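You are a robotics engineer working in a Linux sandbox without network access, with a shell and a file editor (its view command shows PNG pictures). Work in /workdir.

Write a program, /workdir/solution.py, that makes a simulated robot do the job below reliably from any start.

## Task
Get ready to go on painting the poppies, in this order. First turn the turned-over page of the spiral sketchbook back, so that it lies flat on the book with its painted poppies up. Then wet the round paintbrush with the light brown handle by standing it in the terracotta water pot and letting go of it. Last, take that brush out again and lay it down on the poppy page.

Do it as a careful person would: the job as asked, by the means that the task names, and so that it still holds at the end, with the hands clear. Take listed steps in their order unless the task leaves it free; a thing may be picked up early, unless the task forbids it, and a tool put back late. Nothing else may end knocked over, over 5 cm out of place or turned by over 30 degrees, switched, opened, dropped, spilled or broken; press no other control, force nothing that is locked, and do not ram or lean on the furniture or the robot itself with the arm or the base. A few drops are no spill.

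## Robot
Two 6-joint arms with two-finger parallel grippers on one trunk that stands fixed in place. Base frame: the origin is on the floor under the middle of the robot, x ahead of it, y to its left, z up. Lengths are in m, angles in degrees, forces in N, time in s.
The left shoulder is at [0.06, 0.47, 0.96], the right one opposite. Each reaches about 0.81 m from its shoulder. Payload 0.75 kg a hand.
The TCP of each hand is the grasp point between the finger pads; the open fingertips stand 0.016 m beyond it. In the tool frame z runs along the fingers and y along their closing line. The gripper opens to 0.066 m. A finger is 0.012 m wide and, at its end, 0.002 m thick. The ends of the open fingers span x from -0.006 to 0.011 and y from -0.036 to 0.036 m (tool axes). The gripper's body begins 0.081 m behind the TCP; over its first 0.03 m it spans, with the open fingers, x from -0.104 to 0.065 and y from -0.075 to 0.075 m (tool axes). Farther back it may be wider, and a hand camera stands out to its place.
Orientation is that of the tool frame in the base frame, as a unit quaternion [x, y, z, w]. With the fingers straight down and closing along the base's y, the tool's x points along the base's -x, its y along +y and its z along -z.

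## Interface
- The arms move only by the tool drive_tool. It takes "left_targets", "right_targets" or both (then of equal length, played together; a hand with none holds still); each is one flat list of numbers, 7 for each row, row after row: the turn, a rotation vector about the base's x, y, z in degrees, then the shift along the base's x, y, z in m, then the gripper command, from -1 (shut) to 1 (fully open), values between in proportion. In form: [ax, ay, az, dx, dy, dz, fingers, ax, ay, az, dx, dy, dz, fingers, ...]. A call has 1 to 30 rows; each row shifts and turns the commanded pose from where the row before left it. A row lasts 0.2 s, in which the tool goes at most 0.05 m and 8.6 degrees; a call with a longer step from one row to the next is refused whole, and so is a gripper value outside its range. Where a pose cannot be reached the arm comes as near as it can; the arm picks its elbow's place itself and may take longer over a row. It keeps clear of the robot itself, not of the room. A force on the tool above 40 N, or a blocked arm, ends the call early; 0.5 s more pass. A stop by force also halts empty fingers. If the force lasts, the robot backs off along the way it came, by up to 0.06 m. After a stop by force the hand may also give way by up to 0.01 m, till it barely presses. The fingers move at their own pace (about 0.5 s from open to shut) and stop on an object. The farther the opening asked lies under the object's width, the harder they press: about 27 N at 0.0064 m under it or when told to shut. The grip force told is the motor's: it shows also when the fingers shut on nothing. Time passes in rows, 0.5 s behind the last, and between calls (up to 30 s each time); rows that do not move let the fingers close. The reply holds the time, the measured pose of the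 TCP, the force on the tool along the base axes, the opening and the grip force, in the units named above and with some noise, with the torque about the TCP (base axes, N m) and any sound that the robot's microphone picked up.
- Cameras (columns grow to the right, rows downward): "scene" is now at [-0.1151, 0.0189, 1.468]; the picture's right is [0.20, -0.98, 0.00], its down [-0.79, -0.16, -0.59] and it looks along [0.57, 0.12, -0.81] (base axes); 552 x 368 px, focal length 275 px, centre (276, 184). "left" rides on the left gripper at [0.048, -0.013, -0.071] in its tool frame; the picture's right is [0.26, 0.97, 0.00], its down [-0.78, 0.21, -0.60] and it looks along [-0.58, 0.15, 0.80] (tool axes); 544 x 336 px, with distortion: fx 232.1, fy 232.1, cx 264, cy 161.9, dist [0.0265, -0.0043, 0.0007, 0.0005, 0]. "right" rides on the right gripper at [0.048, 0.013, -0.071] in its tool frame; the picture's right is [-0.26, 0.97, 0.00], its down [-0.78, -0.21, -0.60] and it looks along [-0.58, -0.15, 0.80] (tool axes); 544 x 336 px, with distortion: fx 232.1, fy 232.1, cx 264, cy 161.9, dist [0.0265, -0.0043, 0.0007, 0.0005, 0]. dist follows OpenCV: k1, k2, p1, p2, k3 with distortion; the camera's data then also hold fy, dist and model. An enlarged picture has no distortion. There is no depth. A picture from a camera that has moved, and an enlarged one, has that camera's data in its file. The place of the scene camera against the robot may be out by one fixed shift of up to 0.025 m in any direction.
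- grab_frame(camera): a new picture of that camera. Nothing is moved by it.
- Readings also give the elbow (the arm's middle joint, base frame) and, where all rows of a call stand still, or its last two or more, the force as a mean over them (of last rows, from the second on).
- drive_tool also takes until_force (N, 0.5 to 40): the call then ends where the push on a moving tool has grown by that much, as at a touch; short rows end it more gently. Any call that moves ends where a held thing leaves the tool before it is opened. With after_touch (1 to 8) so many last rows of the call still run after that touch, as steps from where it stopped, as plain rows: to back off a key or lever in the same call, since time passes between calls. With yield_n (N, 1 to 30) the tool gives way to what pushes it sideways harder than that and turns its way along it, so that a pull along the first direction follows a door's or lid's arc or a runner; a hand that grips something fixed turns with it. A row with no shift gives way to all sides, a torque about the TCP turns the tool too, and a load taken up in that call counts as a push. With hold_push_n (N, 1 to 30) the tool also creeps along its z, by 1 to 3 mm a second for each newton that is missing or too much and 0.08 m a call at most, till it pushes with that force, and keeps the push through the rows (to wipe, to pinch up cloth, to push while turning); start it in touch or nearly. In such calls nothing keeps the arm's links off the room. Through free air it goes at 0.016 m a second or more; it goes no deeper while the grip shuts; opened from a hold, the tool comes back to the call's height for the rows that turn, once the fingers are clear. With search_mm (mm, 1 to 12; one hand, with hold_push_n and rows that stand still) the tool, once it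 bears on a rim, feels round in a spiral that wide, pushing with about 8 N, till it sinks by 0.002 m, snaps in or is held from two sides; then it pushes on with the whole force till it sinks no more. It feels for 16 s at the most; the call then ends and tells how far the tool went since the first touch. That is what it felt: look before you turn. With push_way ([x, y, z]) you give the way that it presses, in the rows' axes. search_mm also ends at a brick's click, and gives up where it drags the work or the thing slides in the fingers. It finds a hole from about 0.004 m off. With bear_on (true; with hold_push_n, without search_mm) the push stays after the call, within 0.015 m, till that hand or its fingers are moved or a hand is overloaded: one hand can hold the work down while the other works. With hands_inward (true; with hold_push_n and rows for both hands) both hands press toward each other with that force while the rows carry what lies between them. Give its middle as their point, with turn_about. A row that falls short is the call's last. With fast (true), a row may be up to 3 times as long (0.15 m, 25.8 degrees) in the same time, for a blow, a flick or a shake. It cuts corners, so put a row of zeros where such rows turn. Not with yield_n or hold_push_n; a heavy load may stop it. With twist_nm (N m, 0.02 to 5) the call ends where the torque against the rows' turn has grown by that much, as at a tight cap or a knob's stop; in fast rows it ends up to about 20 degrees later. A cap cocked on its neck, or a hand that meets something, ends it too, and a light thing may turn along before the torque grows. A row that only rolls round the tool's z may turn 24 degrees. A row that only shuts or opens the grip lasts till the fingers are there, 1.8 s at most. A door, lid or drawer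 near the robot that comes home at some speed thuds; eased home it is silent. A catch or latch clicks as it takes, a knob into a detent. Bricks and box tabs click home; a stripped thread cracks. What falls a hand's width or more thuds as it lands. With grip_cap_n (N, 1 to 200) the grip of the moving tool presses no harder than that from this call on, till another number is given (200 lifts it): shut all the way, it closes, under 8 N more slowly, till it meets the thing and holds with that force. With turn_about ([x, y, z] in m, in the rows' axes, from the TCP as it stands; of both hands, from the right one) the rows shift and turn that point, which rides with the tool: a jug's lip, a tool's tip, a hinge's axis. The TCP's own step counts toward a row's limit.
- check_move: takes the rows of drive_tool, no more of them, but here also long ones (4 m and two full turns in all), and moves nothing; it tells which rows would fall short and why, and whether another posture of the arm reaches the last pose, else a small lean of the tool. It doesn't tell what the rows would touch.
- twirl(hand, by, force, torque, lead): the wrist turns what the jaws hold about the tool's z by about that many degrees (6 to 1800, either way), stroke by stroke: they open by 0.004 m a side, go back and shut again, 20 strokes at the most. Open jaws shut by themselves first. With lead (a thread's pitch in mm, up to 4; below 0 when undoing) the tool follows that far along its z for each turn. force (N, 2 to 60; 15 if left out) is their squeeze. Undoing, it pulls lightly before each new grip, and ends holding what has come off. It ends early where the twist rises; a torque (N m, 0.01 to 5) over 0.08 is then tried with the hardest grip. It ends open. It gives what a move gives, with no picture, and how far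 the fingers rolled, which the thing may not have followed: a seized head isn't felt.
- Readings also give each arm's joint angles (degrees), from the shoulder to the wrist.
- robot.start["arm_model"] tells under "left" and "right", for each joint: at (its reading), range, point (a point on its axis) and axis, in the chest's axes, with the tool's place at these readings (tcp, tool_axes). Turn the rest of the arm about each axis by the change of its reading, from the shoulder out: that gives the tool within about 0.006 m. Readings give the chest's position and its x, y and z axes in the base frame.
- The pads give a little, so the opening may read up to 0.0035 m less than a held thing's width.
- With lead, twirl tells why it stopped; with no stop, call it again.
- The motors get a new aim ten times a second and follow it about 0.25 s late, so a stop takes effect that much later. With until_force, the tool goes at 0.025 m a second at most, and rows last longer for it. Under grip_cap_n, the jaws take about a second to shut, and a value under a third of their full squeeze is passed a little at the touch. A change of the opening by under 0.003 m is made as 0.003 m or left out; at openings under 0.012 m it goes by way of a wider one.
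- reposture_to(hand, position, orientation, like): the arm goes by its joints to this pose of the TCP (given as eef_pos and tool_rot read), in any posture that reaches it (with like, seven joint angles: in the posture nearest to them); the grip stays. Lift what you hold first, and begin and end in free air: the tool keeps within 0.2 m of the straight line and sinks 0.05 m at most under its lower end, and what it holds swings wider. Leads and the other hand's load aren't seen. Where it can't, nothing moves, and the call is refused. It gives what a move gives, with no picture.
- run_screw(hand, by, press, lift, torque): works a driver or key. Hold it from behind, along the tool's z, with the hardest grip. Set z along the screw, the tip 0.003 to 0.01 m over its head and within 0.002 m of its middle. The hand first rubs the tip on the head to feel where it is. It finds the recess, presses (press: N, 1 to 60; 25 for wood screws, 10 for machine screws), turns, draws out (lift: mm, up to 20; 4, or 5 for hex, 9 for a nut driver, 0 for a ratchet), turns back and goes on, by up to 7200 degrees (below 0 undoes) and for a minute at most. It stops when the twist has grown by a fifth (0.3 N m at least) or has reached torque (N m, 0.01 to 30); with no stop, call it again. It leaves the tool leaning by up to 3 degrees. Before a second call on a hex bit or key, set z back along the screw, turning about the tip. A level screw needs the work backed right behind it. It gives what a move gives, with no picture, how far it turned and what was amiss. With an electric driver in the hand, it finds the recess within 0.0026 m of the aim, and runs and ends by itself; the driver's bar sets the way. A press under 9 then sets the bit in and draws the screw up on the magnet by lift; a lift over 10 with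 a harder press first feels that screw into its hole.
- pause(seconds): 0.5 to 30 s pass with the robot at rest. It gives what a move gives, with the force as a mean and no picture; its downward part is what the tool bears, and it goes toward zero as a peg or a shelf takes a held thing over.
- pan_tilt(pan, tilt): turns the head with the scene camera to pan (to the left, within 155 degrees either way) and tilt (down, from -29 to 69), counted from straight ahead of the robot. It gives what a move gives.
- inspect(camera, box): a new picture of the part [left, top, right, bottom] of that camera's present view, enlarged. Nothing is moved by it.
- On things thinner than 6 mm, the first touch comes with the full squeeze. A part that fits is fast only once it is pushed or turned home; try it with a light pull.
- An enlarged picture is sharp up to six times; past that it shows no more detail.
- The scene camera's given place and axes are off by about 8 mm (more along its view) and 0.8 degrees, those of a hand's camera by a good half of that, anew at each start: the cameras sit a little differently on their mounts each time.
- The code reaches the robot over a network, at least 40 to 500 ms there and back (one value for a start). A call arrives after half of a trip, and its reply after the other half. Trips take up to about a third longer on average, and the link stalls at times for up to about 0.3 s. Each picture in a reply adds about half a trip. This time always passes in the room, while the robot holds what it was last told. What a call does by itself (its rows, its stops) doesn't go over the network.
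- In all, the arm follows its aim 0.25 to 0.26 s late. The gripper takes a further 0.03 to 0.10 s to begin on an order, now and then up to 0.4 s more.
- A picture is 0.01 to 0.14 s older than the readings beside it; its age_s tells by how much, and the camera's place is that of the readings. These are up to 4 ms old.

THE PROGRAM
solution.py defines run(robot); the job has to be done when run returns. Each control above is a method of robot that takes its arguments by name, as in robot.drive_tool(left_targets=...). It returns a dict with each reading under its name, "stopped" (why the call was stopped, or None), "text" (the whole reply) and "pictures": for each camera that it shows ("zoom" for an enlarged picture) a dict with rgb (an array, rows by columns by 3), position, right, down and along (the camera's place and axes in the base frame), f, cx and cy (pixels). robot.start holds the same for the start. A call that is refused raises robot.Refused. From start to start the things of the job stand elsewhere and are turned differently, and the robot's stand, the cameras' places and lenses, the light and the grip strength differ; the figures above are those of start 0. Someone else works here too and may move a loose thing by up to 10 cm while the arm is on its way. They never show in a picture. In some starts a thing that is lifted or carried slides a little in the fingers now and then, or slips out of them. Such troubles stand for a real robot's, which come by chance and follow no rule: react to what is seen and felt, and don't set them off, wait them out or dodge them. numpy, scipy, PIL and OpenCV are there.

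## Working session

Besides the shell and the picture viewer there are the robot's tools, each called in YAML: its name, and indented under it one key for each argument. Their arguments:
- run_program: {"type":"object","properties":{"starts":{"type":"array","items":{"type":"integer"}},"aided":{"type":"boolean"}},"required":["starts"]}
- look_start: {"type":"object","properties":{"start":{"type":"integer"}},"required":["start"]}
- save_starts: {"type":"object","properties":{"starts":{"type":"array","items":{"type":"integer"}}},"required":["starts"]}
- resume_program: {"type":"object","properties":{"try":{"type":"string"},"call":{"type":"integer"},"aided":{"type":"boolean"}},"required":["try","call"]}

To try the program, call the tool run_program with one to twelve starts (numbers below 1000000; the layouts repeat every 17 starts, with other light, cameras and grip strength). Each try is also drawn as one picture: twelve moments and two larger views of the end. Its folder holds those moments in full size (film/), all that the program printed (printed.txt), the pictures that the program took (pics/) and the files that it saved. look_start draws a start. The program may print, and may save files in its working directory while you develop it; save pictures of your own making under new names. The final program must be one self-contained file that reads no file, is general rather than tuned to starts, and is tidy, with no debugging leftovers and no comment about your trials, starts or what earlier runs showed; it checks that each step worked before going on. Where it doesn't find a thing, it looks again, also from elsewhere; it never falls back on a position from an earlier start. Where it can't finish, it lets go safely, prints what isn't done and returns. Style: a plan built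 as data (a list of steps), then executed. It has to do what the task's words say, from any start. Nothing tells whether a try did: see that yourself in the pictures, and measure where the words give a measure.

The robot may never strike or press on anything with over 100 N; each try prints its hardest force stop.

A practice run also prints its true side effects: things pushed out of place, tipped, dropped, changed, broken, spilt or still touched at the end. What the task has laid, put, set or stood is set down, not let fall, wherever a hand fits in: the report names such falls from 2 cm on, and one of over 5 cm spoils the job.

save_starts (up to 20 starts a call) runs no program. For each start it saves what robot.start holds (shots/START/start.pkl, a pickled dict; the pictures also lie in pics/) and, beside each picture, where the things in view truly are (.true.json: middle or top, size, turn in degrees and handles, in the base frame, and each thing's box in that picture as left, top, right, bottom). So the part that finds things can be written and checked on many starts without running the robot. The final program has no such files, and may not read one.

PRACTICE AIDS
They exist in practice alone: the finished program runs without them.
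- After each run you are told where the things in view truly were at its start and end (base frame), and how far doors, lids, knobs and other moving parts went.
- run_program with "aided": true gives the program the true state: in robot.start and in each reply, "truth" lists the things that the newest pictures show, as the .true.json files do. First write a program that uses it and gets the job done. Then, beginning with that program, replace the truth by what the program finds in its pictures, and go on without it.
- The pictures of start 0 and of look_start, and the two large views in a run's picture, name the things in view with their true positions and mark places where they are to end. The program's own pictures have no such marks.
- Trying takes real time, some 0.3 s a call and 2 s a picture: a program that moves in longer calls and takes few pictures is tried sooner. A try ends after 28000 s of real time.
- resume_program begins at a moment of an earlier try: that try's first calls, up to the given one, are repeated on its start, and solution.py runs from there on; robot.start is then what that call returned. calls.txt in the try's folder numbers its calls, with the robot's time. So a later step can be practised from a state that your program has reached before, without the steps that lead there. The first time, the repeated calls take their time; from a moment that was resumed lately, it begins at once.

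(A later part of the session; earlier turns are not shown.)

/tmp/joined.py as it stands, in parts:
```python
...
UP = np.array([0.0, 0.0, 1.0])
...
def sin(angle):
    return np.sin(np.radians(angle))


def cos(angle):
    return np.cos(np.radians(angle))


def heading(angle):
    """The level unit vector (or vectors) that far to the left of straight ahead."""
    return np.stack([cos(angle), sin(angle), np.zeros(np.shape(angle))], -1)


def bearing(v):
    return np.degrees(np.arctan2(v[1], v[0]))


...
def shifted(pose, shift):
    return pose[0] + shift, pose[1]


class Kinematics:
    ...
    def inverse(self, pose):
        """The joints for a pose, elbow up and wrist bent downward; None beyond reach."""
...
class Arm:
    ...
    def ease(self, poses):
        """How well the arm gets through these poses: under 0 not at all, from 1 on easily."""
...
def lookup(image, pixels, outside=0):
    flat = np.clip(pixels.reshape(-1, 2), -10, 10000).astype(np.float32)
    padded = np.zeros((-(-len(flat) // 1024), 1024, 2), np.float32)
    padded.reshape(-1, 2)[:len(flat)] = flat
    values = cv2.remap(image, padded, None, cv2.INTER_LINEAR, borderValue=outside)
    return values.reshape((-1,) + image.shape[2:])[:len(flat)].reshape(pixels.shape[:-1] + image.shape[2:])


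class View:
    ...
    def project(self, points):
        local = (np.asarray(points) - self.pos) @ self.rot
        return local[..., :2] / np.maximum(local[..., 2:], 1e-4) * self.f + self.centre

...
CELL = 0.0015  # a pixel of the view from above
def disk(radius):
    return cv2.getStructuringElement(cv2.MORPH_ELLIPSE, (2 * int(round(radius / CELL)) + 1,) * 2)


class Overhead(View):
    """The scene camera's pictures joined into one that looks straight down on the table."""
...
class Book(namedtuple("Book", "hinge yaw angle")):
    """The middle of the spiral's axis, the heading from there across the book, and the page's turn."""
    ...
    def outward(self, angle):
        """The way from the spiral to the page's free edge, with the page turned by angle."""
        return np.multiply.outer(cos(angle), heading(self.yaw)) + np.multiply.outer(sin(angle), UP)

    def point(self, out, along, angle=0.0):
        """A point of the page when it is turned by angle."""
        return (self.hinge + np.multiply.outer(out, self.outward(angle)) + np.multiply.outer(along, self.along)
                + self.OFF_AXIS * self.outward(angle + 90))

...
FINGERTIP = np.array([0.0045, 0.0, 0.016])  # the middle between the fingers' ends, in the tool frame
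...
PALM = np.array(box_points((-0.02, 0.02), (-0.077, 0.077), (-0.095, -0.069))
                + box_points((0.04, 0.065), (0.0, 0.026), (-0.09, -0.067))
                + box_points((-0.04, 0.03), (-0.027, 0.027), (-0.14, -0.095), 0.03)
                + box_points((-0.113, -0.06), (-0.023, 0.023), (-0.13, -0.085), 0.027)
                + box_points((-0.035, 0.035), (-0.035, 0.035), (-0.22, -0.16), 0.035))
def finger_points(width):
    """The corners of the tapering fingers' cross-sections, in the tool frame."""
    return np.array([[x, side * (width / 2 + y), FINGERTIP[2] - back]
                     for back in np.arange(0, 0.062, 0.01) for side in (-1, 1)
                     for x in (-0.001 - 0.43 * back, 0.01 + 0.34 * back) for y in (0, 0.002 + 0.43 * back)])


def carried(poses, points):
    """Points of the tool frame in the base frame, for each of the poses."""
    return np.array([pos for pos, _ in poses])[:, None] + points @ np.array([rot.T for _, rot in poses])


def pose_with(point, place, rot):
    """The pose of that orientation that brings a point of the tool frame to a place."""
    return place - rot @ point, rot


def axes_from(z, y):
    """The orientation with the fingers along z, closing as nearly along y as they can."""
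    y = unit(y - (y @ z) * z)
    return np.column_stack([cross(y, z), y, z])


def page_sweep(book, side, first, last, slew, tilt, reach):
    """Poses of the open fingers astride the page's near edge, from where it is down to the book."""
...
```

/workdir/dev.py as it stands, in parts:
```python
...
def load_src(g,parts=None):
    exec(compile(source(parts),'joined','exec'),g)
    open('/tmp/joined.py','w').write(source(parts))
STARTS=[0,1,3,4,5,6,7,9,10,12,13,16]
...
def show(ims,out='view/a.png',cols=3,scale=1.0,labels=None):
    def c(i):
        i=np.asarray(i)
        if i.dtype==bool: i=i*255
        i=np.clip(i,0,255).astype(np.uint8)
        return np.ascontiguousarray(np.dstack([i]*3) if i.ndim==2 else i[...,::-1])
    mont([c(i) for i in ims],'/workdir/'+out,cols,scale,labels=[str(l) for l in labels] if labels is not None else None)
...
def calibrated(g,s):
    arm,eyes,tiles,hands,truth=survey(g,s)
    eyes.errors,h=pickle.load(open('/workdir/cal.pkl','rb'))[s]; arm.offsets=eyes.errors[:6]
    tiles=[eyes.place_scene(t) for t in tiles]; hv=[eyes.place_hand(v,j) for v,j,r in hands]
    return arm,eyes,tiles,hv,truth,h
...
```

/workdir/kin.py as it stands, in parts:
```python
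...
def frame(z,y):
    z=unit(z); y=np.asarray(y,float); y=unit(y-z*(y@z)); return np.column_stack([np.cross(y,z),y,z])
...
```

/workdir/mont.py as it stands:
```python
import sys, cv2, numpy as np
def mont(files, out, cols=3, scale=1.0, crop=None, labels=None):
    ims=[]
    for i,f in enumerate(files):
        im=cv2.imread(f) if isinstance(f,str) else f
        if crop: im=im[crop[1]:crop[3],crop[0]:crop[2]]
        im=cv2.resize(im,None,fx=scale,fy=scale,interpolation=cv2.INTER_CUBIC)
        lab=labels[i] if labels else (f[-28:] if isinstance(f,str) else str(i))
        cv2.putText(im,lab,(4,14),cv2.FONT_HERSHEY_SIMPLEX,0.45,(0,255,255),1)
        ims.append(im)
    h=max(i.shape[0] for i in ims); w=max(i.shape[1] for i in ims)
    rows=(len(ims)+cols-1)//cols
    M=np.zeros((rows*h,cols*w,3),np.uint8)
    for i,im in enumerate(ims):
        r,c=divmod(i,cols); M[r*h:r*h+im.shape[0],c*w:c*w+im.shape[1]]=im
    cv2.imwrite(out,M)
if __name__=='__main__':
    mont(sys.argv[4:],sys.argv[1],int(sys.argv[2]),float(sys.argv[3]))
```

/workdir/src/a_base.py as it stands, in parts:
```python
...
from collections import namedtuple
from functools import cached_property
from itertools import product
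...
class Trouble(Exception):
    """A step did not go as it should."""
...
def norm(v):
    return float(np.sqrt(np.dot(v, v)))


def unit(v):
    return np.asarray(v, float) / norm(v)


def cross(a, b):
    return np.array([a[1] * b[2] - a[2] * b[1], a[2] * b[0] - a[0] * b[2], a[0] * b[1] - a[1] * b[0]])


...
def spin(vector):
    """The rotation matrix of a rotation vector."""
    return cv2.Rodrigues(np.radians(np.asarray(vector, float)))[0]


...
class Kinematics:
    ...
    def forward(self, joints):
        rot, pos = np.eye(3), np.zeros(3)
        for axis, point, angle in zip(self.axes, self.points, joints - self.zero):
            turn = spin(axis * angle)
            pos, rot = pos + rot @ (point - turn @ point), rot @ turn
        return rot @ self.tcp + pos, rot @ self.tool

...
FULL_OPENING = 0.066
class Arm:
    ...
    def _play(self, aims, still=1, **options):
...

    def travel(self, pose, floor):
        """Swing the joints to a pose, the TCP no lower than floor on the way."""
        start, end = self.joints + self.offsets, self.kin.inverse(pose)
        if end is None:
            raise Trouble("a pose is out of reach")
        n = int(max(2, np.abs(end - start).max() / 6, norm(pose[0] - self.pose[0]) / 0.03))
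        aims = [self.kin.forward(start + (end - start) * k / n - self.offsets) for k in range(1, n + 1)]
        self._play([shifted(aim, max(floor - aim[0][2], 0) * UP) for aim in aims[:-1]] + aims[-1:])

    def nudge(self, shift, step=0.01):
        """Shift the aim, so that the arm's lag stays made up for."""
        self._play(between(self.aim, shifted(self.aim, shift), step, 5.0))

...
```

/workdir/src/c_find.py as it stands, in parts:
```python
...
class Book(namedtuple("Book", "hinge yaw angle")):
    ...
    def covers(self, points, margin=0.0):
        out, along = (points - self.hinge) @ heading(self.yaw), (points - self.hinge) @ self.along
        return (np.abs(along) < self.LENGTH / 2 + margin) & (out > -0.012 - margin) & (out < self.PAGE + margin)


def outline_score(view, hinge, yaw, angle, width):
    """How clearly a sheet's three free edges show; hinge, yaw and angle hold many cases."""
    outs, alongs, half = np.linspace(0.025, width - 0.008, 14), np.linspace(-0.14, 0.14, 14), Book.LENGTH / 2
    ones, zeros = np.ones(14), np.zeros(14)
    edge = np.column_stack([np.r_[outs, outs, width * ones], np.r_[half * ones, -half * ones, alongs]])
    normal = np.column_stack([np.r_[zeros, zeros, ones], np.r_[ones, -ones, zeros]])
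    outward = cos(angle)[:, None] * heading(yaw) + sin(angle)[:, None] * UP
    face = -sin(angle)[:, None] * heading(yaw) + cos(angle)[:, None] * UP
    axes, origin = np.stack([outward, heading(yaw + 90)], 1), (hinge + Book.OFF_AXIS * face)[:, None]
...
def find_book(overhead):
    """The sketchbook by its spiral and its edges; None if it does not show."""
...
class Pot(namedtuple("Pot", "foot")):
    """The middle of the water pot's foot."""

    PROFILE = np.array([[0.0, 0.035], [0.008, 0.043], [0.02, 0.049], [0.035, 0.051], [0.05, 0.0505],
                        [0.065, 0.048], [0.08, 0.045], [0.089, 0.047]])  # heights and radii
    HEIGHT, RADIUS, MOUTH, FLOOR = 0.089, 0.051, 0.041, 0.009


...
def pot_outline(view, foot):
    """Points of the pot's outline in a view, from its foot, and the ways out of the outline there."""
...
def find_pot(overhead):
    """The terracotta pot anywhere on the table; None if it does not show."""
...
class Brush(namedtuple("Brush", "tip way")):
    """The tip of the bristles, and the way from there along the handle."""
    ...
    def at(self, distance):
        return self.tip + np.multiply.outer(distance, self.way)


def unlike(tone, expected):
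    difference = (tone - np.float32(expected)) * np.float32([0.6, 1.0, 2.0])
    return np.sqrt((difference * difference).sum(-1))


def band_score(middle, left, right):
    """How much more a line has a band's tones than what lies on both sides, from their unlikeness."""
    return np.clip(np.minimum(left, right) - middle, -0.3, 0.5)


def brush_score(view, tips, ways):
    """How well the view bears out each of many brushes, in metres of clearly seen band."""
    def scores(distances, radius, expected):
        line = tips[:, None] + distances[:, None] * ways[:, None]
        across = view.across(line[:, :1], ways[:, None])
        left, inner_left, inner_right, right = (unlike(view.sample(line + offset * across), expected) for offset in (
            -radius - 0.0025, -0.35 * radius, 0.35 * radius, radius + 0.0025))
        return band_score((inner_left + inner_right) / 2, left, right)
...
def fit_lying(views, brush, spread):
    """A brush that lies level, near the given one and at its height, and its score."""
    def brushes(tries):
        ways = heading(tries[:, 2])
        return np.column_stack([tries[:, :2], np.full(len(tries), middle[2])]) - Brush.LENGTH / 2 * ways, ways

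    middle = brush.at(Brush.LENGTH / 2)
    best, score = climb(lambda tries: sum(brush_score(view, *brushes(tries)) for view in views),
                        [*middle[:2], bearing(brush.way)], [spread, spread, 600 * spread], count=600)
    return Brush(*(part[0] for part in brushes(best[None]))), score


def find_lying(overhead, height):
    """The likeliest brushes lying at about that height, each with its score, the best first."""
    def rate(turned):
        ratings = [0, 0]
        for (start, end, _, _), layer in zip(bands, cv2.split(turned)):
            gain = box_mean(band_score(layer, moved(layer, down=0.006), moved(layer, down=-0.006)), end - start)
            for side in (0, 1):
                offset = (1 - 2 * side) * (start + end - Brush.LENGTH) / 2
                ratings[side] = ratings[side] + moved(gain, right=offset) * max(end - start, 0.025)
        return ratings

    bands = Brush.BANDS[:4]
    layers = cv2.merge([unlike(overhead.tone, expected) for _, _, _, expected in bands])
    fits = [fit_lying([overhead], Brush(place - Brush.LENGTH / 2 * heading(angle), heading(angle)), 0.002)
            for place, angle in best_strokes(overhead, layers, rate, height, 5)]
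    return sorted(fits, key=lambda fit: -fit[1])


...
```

```bash
cd /workdir; cat > t10.py <<'EOF'
from dev import *
load_src(globals())
np.set_printoptions(precision=1,suppress=True,linewidth=200)
arm,eyes,tiles,hv,truth,h=calibrated(globals(),0); arm.offsets*=0
B=Book(np.array([0.436,0.066,0.761]),-61,152)
def dense(w,side):
    return np.array([[x,side*(w/2+y),0.016-b] for b in np.arange(0,0.062,0.001) for x in np.linspace(-0.001-0.43*b,0.01+0.34*b,12) for y in (0,0.002+0.43*b)])
def ang(P):
    d=P-B.hinge; a=d@B.along; u=d@heading(B.yaw); z=d[:,2]; rho=np.hypot(u,z)
    ok=(np.abs(a)<0.1485)&(rho<0.217)
    return np.degrees(np.arctan2(z,u)-np.arcsin(0.004/rho))[ok], (a+0.1485).max()
for par in [(-1,0,-45,1,40,0.15),(-1,0,-45,1,35,0.15)]:
    print(par)
    for k,pose in enumerate(page_sweep(B,*par)):
        A,oa=ang(carried([pose],dense(0.066,1))[0]); C,oc=ang(carried([pose],dense(0.066,-1))[0]); H,_=ang(carried([pose],PALM)[0])
        print('%5.1f'%(152*(1-k/12)),'lo %.0f hi %.0f'%(A.max(),C.min()),'overlap %.0f %.0f'%(oa*1000,oc*1000),'palm',(H.min(),H.max()) if len(H) else '', 'lowest %.3f'%carried([pose],finger_points(0.066))[0][:,2].min(), arm.kin.inverse(pose))
EOF
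time python3 t10.py
```

```text
(-1, 0, -45, 1, 40, 0.15)
152.0 lo 143 hi 154 overlap 58 22 palm (np.float64(116.33308471967732), np.float64(123.7730352541511)) lowest 0.813 [  83.4   49.5   67.4  -59.2   46.5 -144.2]
139.3 lo 129 hi 143 overlap 49 23 palm  lowest 0.846 [  83.2   44.4   71.1  -58.    50.  -131.5]
126.7 lo 116 hi 132 overlap 40 23 palm  lowest 0.874 [  82.6   39.2   75.8  -57.6   52.6 -120.5]
114.0 lo 104 hi 121 overlap 30 24 palm  lowest 0.895 [  81.4   34.3   81.1  -57.7   54.4 -110.5]
101.3 lo 93 hi 111 overlap 24 27 palm  lowest 0.908 [  79.6   30.3   86.1  -58.1   55.3 -101.2]
 88.7 lo 83 hi 100 overlap 24 37 palm  lowest 0.913 [ 76.9  27.8  90.  -58.7  55.4 -92.2]
 76.0 lo 73 hi 87 overlap 23 47 palm  lowest 0.911 [ 73.9  26.4  93.5 -59.9  54.9 -81.5]
 63.3 lo 63 hi 73 overlap 23 57 palm (np.float64(85.83112486928384), np.float64(100.01359581276157)) lowest 0.897 [ 71.   26.4  96.4 -61.5  54.1 -68.2]
 50.7 lo 52 hi 59 overlap 22 67 palm (np.float64(71.94888366668329), np.float64(93.31563811830453)) lowest 0.872 [ 68.2  27.9  98.2 -63.4  53.3 -51. ]
 38.0 lo 39 hi 46 overlap 21 73 palm (np.float64(61.92378210728453), np.float64(83.25211484112731)) lowest 0.840 [ 66.   30.7  99.  -65.3  52.8 -28.9]
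 25.3 lo 31 hi 32 overlap 21 73 palm (np.float64(51.37543916851431), np.float64(104.21648475114601)) lowest 0.805 [ 64.6  34.5  99.  -66.9  52.9  -3.5]
 12.7 lo 27 hi 20 overlap 23 66 palm (np.float64(43.11785452218297), np.float64(105.53195500728481)) lowest 0.771 [ 64.1  38.9  98.3 -67.8  53.5  20.6]
  0.0 lo 10 hi 8 overlap 24 55 palm (np.float64(31.90035651066836), np.float64(102.99750200284339)) lowest 0.738 [ 64.3  44.   96.2 -67.5  54.8  39.4]
(-1, 0, -45, 1, 35, 0.15)
152.0 lo 142 hi 156 overlap 54 22 palm (np.float64(120.0213051778365), np.float64(120.0213051778365)) lowest 0.811 [  84.6   49.6   70.4  -68.6   46.5 -136.8]
139.3 lo 129 hi 144 overlap 47 22 palm  lowest 0.844 [  84.4   44.6   73.9  -66.7   50.  -124.9]
126.7 lo 116 hi 133 overlap 38 23 palm  lowest 0.872 [  83.7   39.5   78.4  -65.7   52.7 -114. ]
114.0 lo 104 hi 122 overlap 28 23 palm  lowest 0.894 [  82.7   34.7   83.6  -65.4   54.7 -103.6]
101.3 lo 93 hi 112 overlap 23 28 palm  lowest 0.907 [ 80.8  31.   88.1 -65.5  55.9 -93.9]
 88.7 lo 83 hi 100 overlap 23 38 palm  lowest 0.913 [ 78.1  28.6  91.9 -66.   56.2 -83.9]
 76.0 lo 73 hi 87 overlap 23 48 palm  lowest 0.912 [ 75.2  27.3  95.3 -67.1  56.  -72.2]
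 63.3 lo 62 hi 73 overlap 22 58 palm (np.float64(86.00593387098523), np.float64(100.45418352062114)) lowest 0.895 [ 72.3  27.5  98.  -68.6  55.6 -57.8]
 50.7 lo 50 hi 59 overlap 21 66 palm (np.float64(76.01485831386248), np.float64(93.6064869886128)) lowest 0.869 [ 69.6  29.1  99.7 -70.3  55.2 -39.7]
 38.0 lo 38 hi 46 overlap 20 70 palm (np.float64(61.78066890980516), np.float64(83.36645669989653)) lowest 0.837 [ 67.5  32.  100.4 -71.9  55.2 -17.8]
 25.3 lo 29 hi 33 overlap 22 69 palm (np.float64(54.15903811619419), np.float64(102.4803752179945)) lowest 0.803 [ 66.1  35.8 100.2 -73.   55.7   6. ]
 12.7 lo 23 hi 21 overlap 23 62 palm (np.float64(45.836298429970654), np.float64(103.42302790959764)) lowest 0.769 [ 65.7  40.5  99.1 -73.2  56.8  27.7]
  0.0 lo 6 hi 9 overlap 24 51 palm (np.float64(29.979988181200472), np.float64(108.28567634619405)) lowest 0.736 [ 65.9  45.8  96.5 -72.2  58.4  44.6]
real	0m0.428s
user	0m0.566s
sys	0m0.052s
```

```bash
cd /workdir; cat > t10.py <<'EOF'
from dev import *
load_src(globals())
np.set_printoptions(precision=1,suppress=True,linewidth=200)
arm,eyes,tiles,hv,truth,h=calibrated(globals(),0); arm.offsets*=0
def dense(w,side):
    return np.array([[x,side*(w/2+y),0.016-b] for b in np.arange(0,0.062,0.002) for x in np.linspace(-0.001-0.43*b,0.01+0.34*b,6) for y in (0,0.002+0.43*b)])
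DA,DC=dense(0.066,1),dense(0.066,-1)
def ang(B,P):
    d=P-B.hinge; a=d@B.along; u=d@heading(B.yaw); z=d[:,2]; rho=np.hypot(u,z)
    ok=(np.abs(a)<0.1485)&(rho<0.217)
    return np.degrees(np.arctan2(z,u)-np.arcsin(0.004/rho))[ok]
def sweep(book,last,tilt0,tilt,reach,ylo,ov=0.018):
    poses=[]
    for share in np.linspace(0,1,13):
        angle=book.angle*(1-share)
        way=heading(bearing(book.along)+last*share)
        t=tilt0+(tilt-tilt0)*share
        rot=axes_from(cos(t)*way-sin(t)*UP,-book.outward(book.angle+(ylo-book.angle)*share+90))
        overlap=ov+0.033*abs(rot[:,1]@book.along)
        pose=pose_with(FINGERTIP,book.point(0.17+(reach-0.17)*share,overlap-Book.LENGTH/2,angle),rot)
        low=carried([pose],finger_points(0.066))[0][:,2].min()
        poses.append(shifted(pose,max(0,book.hinge[2]+0.0035+0.008-low)*UP))
    return poses
offs=[(dx,dy) for dx in (0,.05,.1) for dy in (0,-.05)]
res=[]
for par in product((10,0,-10,-20,-30),(30,40),(20,25,30,35,40),(0.11,0.14,0.17),(-20,0,20,40)):
    e=[];c=[]
    for dx,dy in [(0,0),(0.1,0),(0,-.05),(0.1,-.05)]:
        B=Book(np.array([0.436+dx,0.066+dy,0.761]),-61,152)
        P=sweep(B,*par); P.append(shifted(P[-1],-0.035*B.along))
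        e.append(arm.ease(P))
        if e[-1]<0.3: break
        H=carried(P,PALM); d=H-np.array([0.396+dx,-0.29+dy,0.75]); 
        c.append((np.hypot(np.maximum(np.hypot(d[...,0],d[...,1])-0.051,0),np.maximum(d[...,2]-0.089,0)).min(),H[...,2].min()-0.75))
    if min(e)<0.3: continue
    gaps=[]
    for pose in P[:-1]:
        pose=shifted(pose,0.006*B.along)
        lo=ang(B,carried([pose],DA)[0]).max(); gaps.append(ang(B,carried([pose],DC)[0]).min()-lo)
    res.append((min(e),np.min(c,0),par,min(gaps),gaps[0],lo))
res.sort(key=lambda r:-r[3])
for r in [r for r in res if r[1][0]>0.02 and r[1][1]>0.015][:40]: print(r[2],r[1]*100,'ease %.2f gap %.1f first %.1f end %.1f'%(r[0],r[3],r[4],r[5]))
EOF
time python3 t10.py
```

```text
(0, 30, 20, 0.11, 0) [6.5 1.6] ease 0.89 gap 14.3 first 14.3 end 12.7
(0, 30, 25, 0.11, 0) [6.5 2. ] ease 1.00 gap 14.3 first 14.3 end 12.2
(0, 30, 25, 0.11, 20) [6.6 2.1] ease 1.00 gap 14.3 first 14.3 end 13.6
(0, 30, 25, 0.14, 0) [3.8 2. ] ease 0.35 gap 14.3 first 14.3 end 9.3
(0, 30, 25, 0.14, 20) [3.6 2.2] ease 0.35 gap 14.3 first 14.3 end 11.2
(0, 30, 30, 0.11, 0) [6.5 2.6] ease 0.83 gap 14.3 first 14.3 end 13.3
(0, 30, 30, 0.11, 20) [6.6 2.5] ease 0.85 gap 14.3 first 14.3 end 12.8
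(0, 30, 35, 0.11, 20) [6.6 3.3] ease 0.60 gap 14.3 first 14.3 end 14.5
(-10, 30, 20, 0.11, 0) [7.9 1.6] ease 1.00 gap 14.3 first 14.3 end 14.7
(-10, 30, 20, 0.14, 0) [5.2 1.6] ease 1.00 gap 14.3 first 14.3 end 11.0
(-10, 30, 20, 0.14, 20) [5.  1.9] ease 1.00 gap 14.3 first 14.3 end 12.4
(-10, 30, 25, 0.11, 0) [7.8 2. ] ease 1.00 gap 14.3 first 14.3 end 14.5
(-10, 30, 25, 0.11, 20) [7.9 1.9] ease 1.00 gap 14.3 first 14.3 end 13.9
(-10, 30, 25, 0.14, 20) [5.  2.2] ease 1.00 gap 14.3 first 14.3 end 11.3
(-10, 30, 30, 0.11, 20) [7.9 2.5] ease 1.00 gap 14.3 first 14.3 end 13.0
(-20, 30, 20, 0.14, 20) [6.6 1.9] ease 1.00 gap 14.3 first 14.3 end 12.8
(-20, 30, 25, 0.11, 20) [9.2 1.8] ease 1.00 gap 14.3 first 14.3 end 14.4
(-20, 30, 30, 0.11, 20) [9.1 2.5] ease 1.00 gap 14.3 first 14.3 end 13.4
(0, 30, 30, 0.14, 0) [3.8 2.6] ease 0.50 gap 14.2 first 14.3 end 10.2
(-20, 30, 20, 0.11, 0) [9.4 1.6] ease 1.00 gap 14.2 first 14.3 end 17.8
(-10, 30, 25, 0.14, 0) [5.1 2. ] ease 1.00 gap 14.1 first 14.3 end 10.8
(-30, 30, 25, 0.11, 20) [10.6  1.8] ease 1.00 gap 14.1 first 14.3 end 18.4
(-10, 30, 20, 0.17, 0) [2.5 1.6] ease 1.00 gap 14.1 first 14.3 end 8.8
(0, 30, 30, 0.14, 20) [3.7 2.5] ease 0.48 gap 14.0 first 14.3 end 10.5
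(-10, 30, 20, 0.17, 20) [2.  1.9] ease 1.00 gap 14.0 first 14.3 end 10.4
(-10, 30, 35, 0.11, 20) [7.9 3.1] ease 0.89 gap 13.8 first 14.3 end 14.3
(-20, 30, 25, 0.14, 20) [6.5 2.2] ease 1.00 gap 13.7 first 14.3 end 11.5
(-20, 30, 20, 0.14, 0) [6.7 1.6] ease 1.00 gap 13.6 first 14.3 end 13.0
(0, 30, 35, 0.11, 0) [6.6 3.3] ease 0.58 gap 13.3 first 14.3 end 15.2
(-10, 30, 30, 0.14, 20) [5.  2.5] ease 1.00 gap 13.3 first 14.3 end 10.6
(-30, 30, 20, 0.14, 20) [8.1 1.9] ease 1.00 gap 13.3 first 14.3 end 14.3
(-20, 30, 20, 0.17, 20) [3.6 1.9] ease 1.00 gap 13.0 first 14.3 end 10.7
(-10, 30, 25, 0.17, 0) [2.5 2. ] ease 1.00 gap 12.5 first 14.3 end 8.6
(-20, 30, 20, 0.17, 0) [4.  1.6] ease 1.00 gap 12.4 first 14.3 end 10.3
(-10, 30, 30, 0.11, 0) [7.8 2.6] ease 1.00 gap 12.4 first 14.3 end 16.7
(-30, 30, 30, 0.11, 20) [10.4  2.5] ease 1.00 gap 12.3 first 14.3 end 17.2
(-20, 30, 35, 0.11, 20) [9.2 3. ] ease 1.00 gap 12.2 first 14.3 end 14.8
(-30, 30, 25, 0.14, 20) [7.9 2.2] ease 1.00 gap 11.8 first 14.3 end 13.5
(-20, 30, 25, 0.17, 20) [3.5 2.2] ease 1.00 gap 11.8 first 14.3 end 9.6
(0, 30, 35, 0.14, 0) [3.9 3.3] ease 0.42 gap 11.8 first 14.3 end 11.6
real	0m7.936s
user	0m8.068s
sys	0m0.052s
```

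```bash
cd /workdir; python3 - <<'EOF'
s=open('src/a_base.py').read()
i=s.index('    def travel(self'); j=s.index('    def nudge(self')
s=s[:i]+'''    def travel(self, pose, clear):
        """Swing the joints to a pose, raised at the shoulder until clear approves of the way."""
        start, end = self.joints + self.offsets, self.kin.inverse(pose)
        if end is None:
            raise Trouble("a pose is out of reach")
        count = int(max(2, np.abs(end - start).max() / 6, norm(pose[0] - self.pose[0]) / 0.03))
        for rise in range(0, 40, 2):
            way = np.linspace(start, end, count + 1) - [0, rise, 0, 0, 0, 0]
            if clear([self.kin.forward(joints) for joints in way]):
                return self._play([self.kin.forward(joints - self.offsets) for joints in [*way, end]])
        raise Trouble("the arm finds no clear way")

'''+s[j:]
open('src/a_base.py','w').write(s)

s=open('src/c_find.py').read()
s=s.replace('''        return (np.abs(along) < self.LENGTH / 2 + margin) & (out > -0.012 - margin) & (out < self.PAGE + margin)
''','''        return (np.abs(along) < self.LENGTH / 2 + margin) & (out > -0.012 - margin) & (out < self.PAGE + margin)

    def distance(self, points):
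        """How far the points are from the book and from its page."""
        def from_sheet(angle, below):
            axes = np.column_stack([self.outward(angle), self.along, self.outward(angle + 90)])
            local = (points - self.point(0, 0, angle)) @ axes
            nearest = np.clip(local, [-0.012, -self.LENGTH / 2, -below], [self.PAGE, self.LENGTH / 2, 0])
            return np.linalg.norm(local - nearest, axis=-1)
        return np.minimum(from_sheet(0.0, self.TOP), from_sheet(self.angle, 0.0))
''')
s=s.replace('''    HEIGHT, RADIUS, MOUTH, FLOOR = 0.089, 0.051, 0.041, 0.009
''','''    HEIGHT, MOUTH, FLOOR = 0.089, 0.041, 0.009

    def distance(self, points):
        local = points - self.foot
        radius = np.interp(local[..., 2], [0.05, self.HEIGHT], [0.051, 0.047])
        return np.hypot(np.maximum(np.hypot(local[..., 0], local[..., 1]) - radius, 0),
                        np.maximum(local[..., 2] - self.HEIGHT, 0))
''')
s=s.replace('''        return self.tip + np.multiply.outer(distance, self.way)
''','''        return self.tip + np.multiply.outer(distance, self.way)

    @property
    def middle(self):
        return self.at(self.LENGTH / 2)

    @property
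    def points(self):
        return self.at(np.linspace(0, self.LENGTH, 12))

    def in_tool(self, pose):
        return Brush((self.tip - pose[0]) @ pose[1], self.way @ pose[1])

    def in_base(self, pose):
        return Brush(pose[0] + pose[1] @ self.tip, pose[1] @ self.way)

    @classmethod
    def lying(cls, middle, angle):
        return cls(middle - cls.LENGTH / 2 * heading(angle), heading(angle))
''')
s=s.replace("    middle = brush.at(Brush.LENGTH / 2)\n","    middle = brush.middle\n")
s=s.replace("Brush(place - Brush.LENGTH / 2 * heading(angle), heading(angle))","Brush.lying(place, angle)")
open('src/c_find.py','w').write(s)
EOF
cat > src/d_plan.py <<'EOF'

# ---------------------------------------------------------------- choosing poses

FINGERTIP = np.array([0.0045, 0.0, 0.016])  # the middle between the fingers' ends, in the tool frame
BRUSH_OPENING = 0.022
HANDLE = 0.135  # from the brush's tip to where it is held for the pot


def box_points(xs, ys, zs, step=0.02):
    return list(product(*(np.linspace(low, high, 1 + int(np.ceil((high - low) / step))) for low, high in (xs, ys, zs))))


# The hand behind its fingers, in the tool frame: rail, camera, motor, camera bracket, wrist.
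PALM = np.array(box_points((-0.02, 0.02), (-0.077, 0.077), (-0.095, -0.069))
                + box_points((0.04, 0.065), (0.0, 0.026), (-0.09, -0.067))
                + box_points((-0.04, 0.03), (-0.027, 0.027), (-0.14, -0.095), 0.03)
                + box_points((-0.113, -0.06), (-0.023, 0.023), (-0.13, -0.085), 0.027)
                + box_points((-0.035, 0.035), (-0.035, 0.035), (-0.22, -0.16), 0.035))


@cache
def finger_points(width):
    """The corners of the tapering fingers' cross-sections, in the tool frame."""
    return np.array([[x, side * (width / 2 + y), FINGERTIP[2] - back]
                     for back in np.arange(0, 0.062, 0.01) for side in (-1, 1)
                     for x in (-0.001 - 0.43 * back, 0.01 + 0.34 * back) for y in (0, 0.002 + 0.43 * back)])


def carried(poses, points):
    """Points of the tool frame in the base frame, for each of the poses."""
    return np.array([pos for pos, _ in poses])[:, None] + points @ np.array([rot.T for _, rot in poses])


def lowest(pose, points):
    return pose[0][2] + (points @ pose[1][2]).min()


def pose_with(point, place, rot):
    """The pose of that orientation that brings a point of the tool frame to a place."""
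    return place - rot @ point, rot


def axes_from(z, y):
    """The axes with that z, and a y as near to the given one as it can be."""
    y = unit(y - (y @ z) * z)
    return np.column_stack([cross(y, z), y, z])


def holding(hold, brush, swing):
    """The pose that has the held brush in that place, the hand swung round it from above by swing."""
    rot = spin(brush.way * swing) @ axes_from(brush.way, -UP) @ axes_from(hold.way, UP).T
    return pose_with(hold.tip, brush.tip, rot)


def hold_at(distance, tilt, side, depth):
    """A brush between the fingers, that far from their ends, as seen from the tool frame.

    It is held at a distance from its tip, with the fingers tilted toward the bristles, and
    those on the camera's side (1) or the other (-1).
    """
    way = -np.array([side * cos(tilt), 0, sin(tilt)])
    return Brush(FINGERTIP - depth * UP - distance * way, way)


Option = namedtuple("Option", "merit poses")


class Room:
    """The table with the book and the pot on it, and the other things as far as they show."""

    def __init__(self, overhead, book, pot):
        self.overhead, self.table, self.book, self.pot = overhead, overhead.height, book, pot
        others = (overhead.things & ~book.covers(overhead.points, 0.015)).astype(np.uint8)
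        outline, ways = pot_outline(overhead, pot.foot)
        cv2.fillConvexPoly(others, overhead.project(pot.foot + outline + 0.012 * ways).astype(np.int32), 0)
        self.others = cv2.dilate(others, disk(0.003)).astype(np.float32)

    def surface(self, point):
        return self.table + (Book.TOP if self.book.covers(point) else 0.0)

    def gap(self, points):
        return min(points[..., 2].min() - self.table, self.pot.distance(points).min(), self.book.distance(points).min())

    def hits(self, points):
        """How many points may be inside other things: all the way down from them hides the table."""
        points = points[points[..., 2] < self.table + 0.18]
        if not len(points):
            return 0
        plumb = points - np.multiply.outer([0, 1 / 3, 2 / 3, 1], (points[:, 2:] - self.table) * UP)
        return int((lookup(self.others, self.overhead.project(plumb)).min(0) > 0.5).sum())

    def usable(self, arm, options, width):
        """The options that the arm can carry out without touching the pot or the book, the best first."""
        rated = []
        for merit, poses in options:
            ease = arm.ease(poses)
            if ease < 0:
                continue
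            palm, fingers = carried(poses, PALM), carried(poses, finger_points(width))
            gap = min(self.gap(palm), self.pot.distance(fingers).min())
            if gap < 0.004 or (self.book.covers(fingers, 0.002) & (fingers[..., 2] < self.table + Book.TOP / 2)).any():
                continue
            hits = self.hits(np.concatenate([palm, fingers], 1))
            rated.append(Option(merit + ease + 2 * min(gap / 0.018, 1) - 0.6 * np.sqrt(hits), poses))
        return sorted(rated, key=lambda option: -option.merit)


def page_sweeps(book):
    """Ways to take the page's near edge between the open fingers and bring it down to the book."""
    fingers = finger_points(FULL_OPENING)
    for side, slew, tilt, reach in product((-1, 1), (-35, -25, -15, -5, 10), (30, 38), (0.14, 0.12, 0.1)):
        poses = []
        for share in np.linspace(0, 1, 17):
            angle = book.angle * (1 - share)
            way = cos(tilt) * heading(bearing(book.along) + slew * share) - sin(tilt) * UP
            rot = axes_from(way, side * book.outward(angle + 20 * share + 90))
            overlap = 0.019 + FULL_OPENING / 2 * abs(rot[:, 1] @ book.along)
            place = book.point(0.17 + (reach - 0.17) * share, overlap - Book.LENGTH / 2, angle + 2 * (1 - share))
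            pose = pose_with(FINGERTIP, place, rot)
            poses.append(shifted(pose, max(book.point(0, 0)[2] + 0.007 - lowest(pose, fingers), 0) * UP))
        merit = 20 * reach - abs(slew + 12) / 25 - (tilt - 30) / 10
        yield Option(merit, [shifted(poses[0], -0.075 * book.along), *poses, shifted(poses[-1], -0.035 * book.along)])


def from_above(pose, surface):
    """A pose over the place, and the pose in which the fingertips meet the surface there."""
    down = shifted(pose, (surface - lowest(pose, finger_points(0.012))) * UP)
    return [shifted(down, 0.06 * UP), down]


def lying_grasps(brush):
    """Any way to take a lying brush; upright and near its middle is best."""
    for distance, tilt, swing, side in product(np.arange(0.03, 0.15, 0.022), range(-45, 46, 9),
                                               (0, -6, 6, -12, 12), (1, -1)):
        merit = -abs(tilt) / 45 - (swing / 10) ** 2 - 8 * abs(distance - 0.075)
        pose = holding(hold_at(distance, tilt, side, 0.005), brush, swing)
        yield Option(merit, from_above(pose, brush.tip[2] - Brush.RADIUS))


def handle_grasps(brush, tilts=(20, 14, 26), swings=(0, -5, 5)):
    """The ways to take a lying brush that let it be stood in the pot."""
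    for tilt, swing in product(tilts, swings):
        pose = holding(hold_at(HANDLE, tilt, 1, 0.005), brush, swing)
        yield Option(-abs(tilt - 20) / 20 - (swing / 7) ** 2, from_above(pose, brush.tip[2] - Brush.RADIUS))


def free_spots(room, around):
    """Brushes that would lie on the bare table with room around them, near a place."""
    for dx, dy in product(np.arange(-0.3, 0.11, 0.025), np.arange(-0.25, 0.16, 0.025)):
        middle = np.array([around[0] + dx, around[1] + dy, room.table + Brush.RADIUS])
        for angle in range(0, 360, 15):
            spot = Brush.lying(middle, angle)
            zone = spot.at(np.linspace(-0.015, Brush.LENGTH + 0.015, 12))[:, None] + np.outer(
                [-0.025, 0, 0.025], heading(angle + 90))
            if room.pot.distance(zone).min() > 0.005 and not room.book.covers(zone, 0.005).any() and not room.hits(zone):
                yield spot


def restings(arm, room, brush):
    """Ways to take the brush and lay it down again where its handle can be taken well."""
    grasps = room.usable(arm, lying_grasps(brush), BRUSH_OPENING)[:60]
    spots = [(option.merit - 3 * norm(spot.middle - brush.middle), spot) for spot in free_spots(room, brush.middle)
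             for option in room.usable(arm, handle_grasps(spot, (20,), (0,)), BRUSH_OPENING)]
    best = None
    for merit, spot in sorted(spots, key=lambda entry: -entry[0])[:150]:
        turn = spin(UP * (bearing(spot.way) - bearing(brush.way)))
        for grasp in grasps:
            if best and merit + grasp.merit + 3 <= best.merit:
                break
            poses = [(spot.tip + turn @ (pos - brush.tip), turn @ rot) for pos, rot in grasp.poses]
            for option in room.usable(arm, [Option(merit + grasp.merit, poses)], BRUSH_OPENING):
                if not best or option.merit > best.merit:
                    best = Option(option.merit, grasp.poses + poses)
    return best


def dips(pot, hold, eye):
    """Ways to bring the held brush down into the pot and to lean it against the rim."""
    off_centre, above_floor, off_rim = 0.015, 0.005, 0.006
    depth = Pot.HEIGHT - Pot.FLOOR - above_floor
    lean = np.degrees(np.arctan2(off_centre + Pot.MOUTH - off_rim, depth))
    for angle, swing in product(range(0, 360, 15), (0, -20, 20, -40, 40)):
        tip = pot.foot + (Pot.FLOOR + above_floor) * UP - off_centre * heading(angle)
        low = [holding(hold, Brush(tip, sin(tilt) * heading(angle) + cos(tilt) * UP), swing) for tilt in (12, lean)]
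        merit = abs(sin(angle - bearing(pot.foot - eye))) - abs(swing) / 40
        yield Option(merit, [shifted(low[0], (depth + 0.03) * low[0][1] @ hold.way), *low])


def standing_grasps(brush, pot):
    """Ways to take the brush that leans in the pot, stand it more upright and draw it out."""
    for distance, tilt, swing, side in product((HANDLE, HANDLE + 0.01), (20, 10, 30, 0, -15),
                                               range(-90, 91, 15), (1, -1)):
        hold = hold_at(distance, tilt, side, 0.0075)
        pose = holding(hold, brush, swing)
        upright = sin(15) * heading(bearing(brush.way)) + cos(15) * UP
        raised = holding(hold, Brush(brush.tip + 0.004 * UP, upright), swing)
        inward = (pot.foot - brush.tip) * [1, 1, 0]
        merit = -abs(tilt - 20) / 20 - abs(swing) / 45 - 40 * (distance - HANDLE) - 0.5 * (side < 0)
        yield Option(merit, [shifted(pose, -0.05 * pose[1][:, 2]), pose, raised,
                             shifted(raised, inward + (Pot.HEIGHT + 0.015) * UP)])


def layings(hold, middles, surface):
    """Ways to lay the held brush level on a surface; middles pairs each place with its merit."""
    for (merit, middle), angle, swing in product(middles, range(0, 360, 15), (0, -10, 10, -20, 20)):
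        pose = holding(hold, Brush.lying(np.r_[middle[:2], surface + Brush.RADIUS], angle), swing)
        down = shifted(pose, max(surface - lowest(pose, finger_points(BRUSH_OPENING)), 0) * UP)
        yield Option(merit - abs(swing) / 20, [shifted(down, 0.05 * UP), down])
EOF
sed -i 's/from functools import cached_property/from functools import cache, cached_property/' src/a_base.py
cat > t11.py <<'EOF'
from dev import *
load_src(globals())
np.set_printoptions(precision=0,suppress=True,linewidth=200)
AREA=((0.2,1.15),(-0.75,0.45))
ims=[]; rooms={}
def draw(im,O,pose,col):
    for p in carried([pose],PALM)[0]:
        if p[2]<O.height+0.11: cv2.circle(im,tuple(O.project(p*[1,1,0]+O.height*UP).astype(int).tolist()),1,col,-1)
for s in STARTS:
    arm,eyes,tiles,hv,truth,h=calibrated(globals(),s)
    O=Overhead(tiles,AREA,h); B=find_book(O); P=find_pot(O); b=find_lying(O,h+0.0035)[0][0]
    t=time.time(); room=Room(O,B._replace(angle=0.0),P); rooms[s]=(O,B,P,b)
    pg=room.usable(arm,page_sweeps(B),FULL_OPENING); t1=time.time()
    direct=room.usable(arm,handle_grasps(b),BRUSH_OPENING)
    r=restings(arm,room,b); t2=time.time()
    hold=hold_at(HANDLE,20,1,0.005)
    d=room.usable(arm,dips(P,hold,O.pos),0.03); t3=time.time()
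    st=hold.in_base(d[0].poses[-1]); g=room.usable(arm,standing_grasps(st,P),0.03); t4=time.time()
    mids=[(-20*np.hypot(o-0.11,a),B.point(o,a)) for o in (0.11,0.125) for a in (0,-0.025,-0.05)]
    l=room.usable(arm,layings(hold,mids,h+Book.TOP),BRUSH_OPENING); t5=time.time()
    ik=lambda p:arm.kin.inverse(p)
    print(s,'page',len(pg),'%.1f'%pg[0].merit if pg else None,'direct',len(direct),'rest %.1f'%r.merit,ik(r.poses[1]),ik(r.poses[3]),'dip %.1f az %.0f'%(d[0].merit,bearing(st.way)),ik(d[0].poses[0]),ik(d[0].poses[-1]),'out %.1f'%g[0].merit,'lay %.1f'%l[0].merit,ik(l[0].poses[-1]),'t',np.diff([t,t1,t2,t3,t4,t5]))
    im=np.clip(O.rgb,0,255).astype(np.uint8).copy(); im[room.others>0]=im[room.others>0]*0.6+[0,0,80]
    spot=b.in_tool(r.poses[1]).in_base(r.poses[3]); g2=room.usable(arm,handle_grasps(spot),BRUSH_OPENING)[0]
    for br,col in ((spot,(0,255,0)),(hold.in_base(l[0].poses[-1]),(255,0,0))):
        p=O.project(br.at(np.array([0,0.164]))).astype(int); cv2.line(im,tuple(p[0].tolist()),tuple(p[1].tolist()),col,2); cv2.circle(im,tuple(p[0].tolist()),4,(0,0,0),-1)
    draw(im,O,r.poses[1],(255,255,0)); draw(im,O,r.poses[3],(0,255,255)); draw(im,O,g2.poses[1],(0,255,0))
    cv2.circle(im,tuple(O.project(P.foot).astype(int).tolist()),int(0.05/CELL),(255,255,255),1)
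    ims.append(im[170:,230:])
pickle.dump({s:(dict(O.__dict__),tuple(B),tuple(P),tuple(b)) for s,(O,B,P,b) in rooms.items()},open('rooms.pkl','wb'))
show(ims,cols=4,scale=0.82,labels=STARTS)
EOF
time python3 t11.py
```

```text
0 page 30 -7.2 direct 0 rest 9.0 [25. 51. 66.  0. 63. 25.] [ 24.  52.  64.  -0.  64. -96.] dip 4.0 az 60 [  11.   -9.  129.   75.   42. -102.] [ 21.   9. 123.  52.  28. -81.] out 3.0 lay 3.0 [  55.   49.   70.  -21.   51. -113.] t [0. 1. 0. 0. 0.]
1 page 30 -10.9 direct 0 rest 8.5 [23. 56. 57.  0. 67. 25.] [  19.   56.   56.   -0.   67. -116.] dip 4.0 az 60 [  -1.    1.  119.   71.   51. -104.] [ 10.  15. 113.  49.  37. -86.] out 3.0 lay 3.0 [  51.   55.   59.  -19.   55. -119.] t [0. 1. 0. 0. 0.]
3 page 26 -12.2 direct 0 rest 5.3 [  26.   57.   55.  -11.   63. -150.] [10. 60. 48. 11. 72. 50.] dip 4.0 az 60 [  -1.   10.  106.   68.   53. -100.] [  9.  24.  99.  44.  41. -81.] out 3.0 lay 2.8 [ 35.  57.  54.  11.  51. 149.] t [0. 1. 0. 0. 0.]
4 page 29 -12.0 direct 0 rest 5.3 [23. 65. 39. -4. 69. 24.] [  26.   62.   44.    2.   83. -169.] dip 4.0 az 75 [  -4.   25.   83.   61.   71. -100.] [  5.  33.  82.  41.  58. -90.] out 3.0 lay 3.0 [  47.   52.   63.  -14.   49. -140.] t [0. 1. 0. 0. 0.]
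5 page 25 -11.3 direct 0 rest 8.7 [19. 54. 59.  0. 66. 19.] [  15.   55.   57.   -0.   68. -121.] dip 4.0 az 60 [  -8.    4.  114.   68.   58. -105.] [  3.  16. 111.  48.  42. -91.] out 3.0 lay 3.0 [  50.   55.   59.  -21.   60. -105.] t [0. 1. 0. 0. 0.]
6 page 24 -12.7 direct 0 rest 5.8 [19. 61. 47. -7. 55. 22.] [  12.   62.   45.   17.   79. -113.] dip 4.0 az 60 [-10.  23.  87.  63.  63. -97.] [ -1.  34.  82.  41.  53. -83.] out 3.0 lay 3.0 [  42.   52.   65.  -12.   46. -146.] t [0. 1. 0. 0. 0.]
7 page 28 -8.1 direct 0 rest 8.4 [19. 57. 53.  0. 69. 19.] [ 24.  48.  72.  -0.  60. -96.] dip 4.0 az 60 [  -5.    7.  109.   68.   56. -103.] [  5.  20. 104.  46.  42. -86.] out 3.0 lay 3.0 [ 55.  55.  58. -22.  67. -86.] t [0. 1. 0. 0. 0.]
9 page 29 -11.3 direct 0 rest 6.0 [ 31.  52.  65. -17.  63.  37.] [ 22.  26. 116.  -9.  24. -31.] dip 4.0 az 75 [ -3.  26.  81.  61.  71. -98.] [  7.  35.  79.  40.  59. -88.] out 3.0 lay 3.0 [  49.   51.   65.  -15.   48. -138.] t [0. 1. 0. 0. 0.]
10 page 25 -12.1 direct 0 rest 5.7 [ 27.  57.  54. -10.  64.  30.] [ 13.  30. 108.   9.  33. -70.] dip 4.0 az 60 [  1.  26.  80.  62.  55. -89.] [  9.  39.  70.  36.  52. -70.] out 3.0 lay 2.9 [ 37.  56.  55.  10.  51. 151.] t [0. 1. 0. 0. 0.]
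12 page 25 -10.6 direct 0 rest 8.0 [21. 55. 58. -4. 59. 21.] [  19.   61.   47.    8.   76. -119.] dip 4.0 az 60 [  -8.   17.   96.   65.   60. -100.] [  1.  28.  91.  42.  49. -84.] out 3.0 lay 3.0 [  52.   54.   59.  -21.   60. -103.] t [0. 1. 0. 0. 0.]
13 page 30 -11.0 direct 0 rest 3.4 [20. 60. 49.  7. 49. 18.] [  34.   55.   61.   -5.   85. -158.] dip 4.0 az 60 [  3.  16.  97.  67.  51. -95.] [ 11.  30.  89.  40.  43. -75.] out 3.0 lay 3.0 [  50.   51.   65.  -15.   48. -136.] t [0. 1. 0. 0. 0.]
16 page 25 -11.7 direct 0 rest 6.8 [18. 62. 44. -3. 65. 20.] [  19.   60.   49.    9.   73. -104.] dip 4.0 az 60 [ -5.  17.  96.  66.  58. -98.] [  4.  29.  90.  42.  47. -82.] out 3.0 lay 3.0 [  50.   55.   59.  -21.   60. -105.] t [0. 1. 0. 0. 0.]
real	0m59.267s
user	1m0.382s
sys	0m4.839s
```

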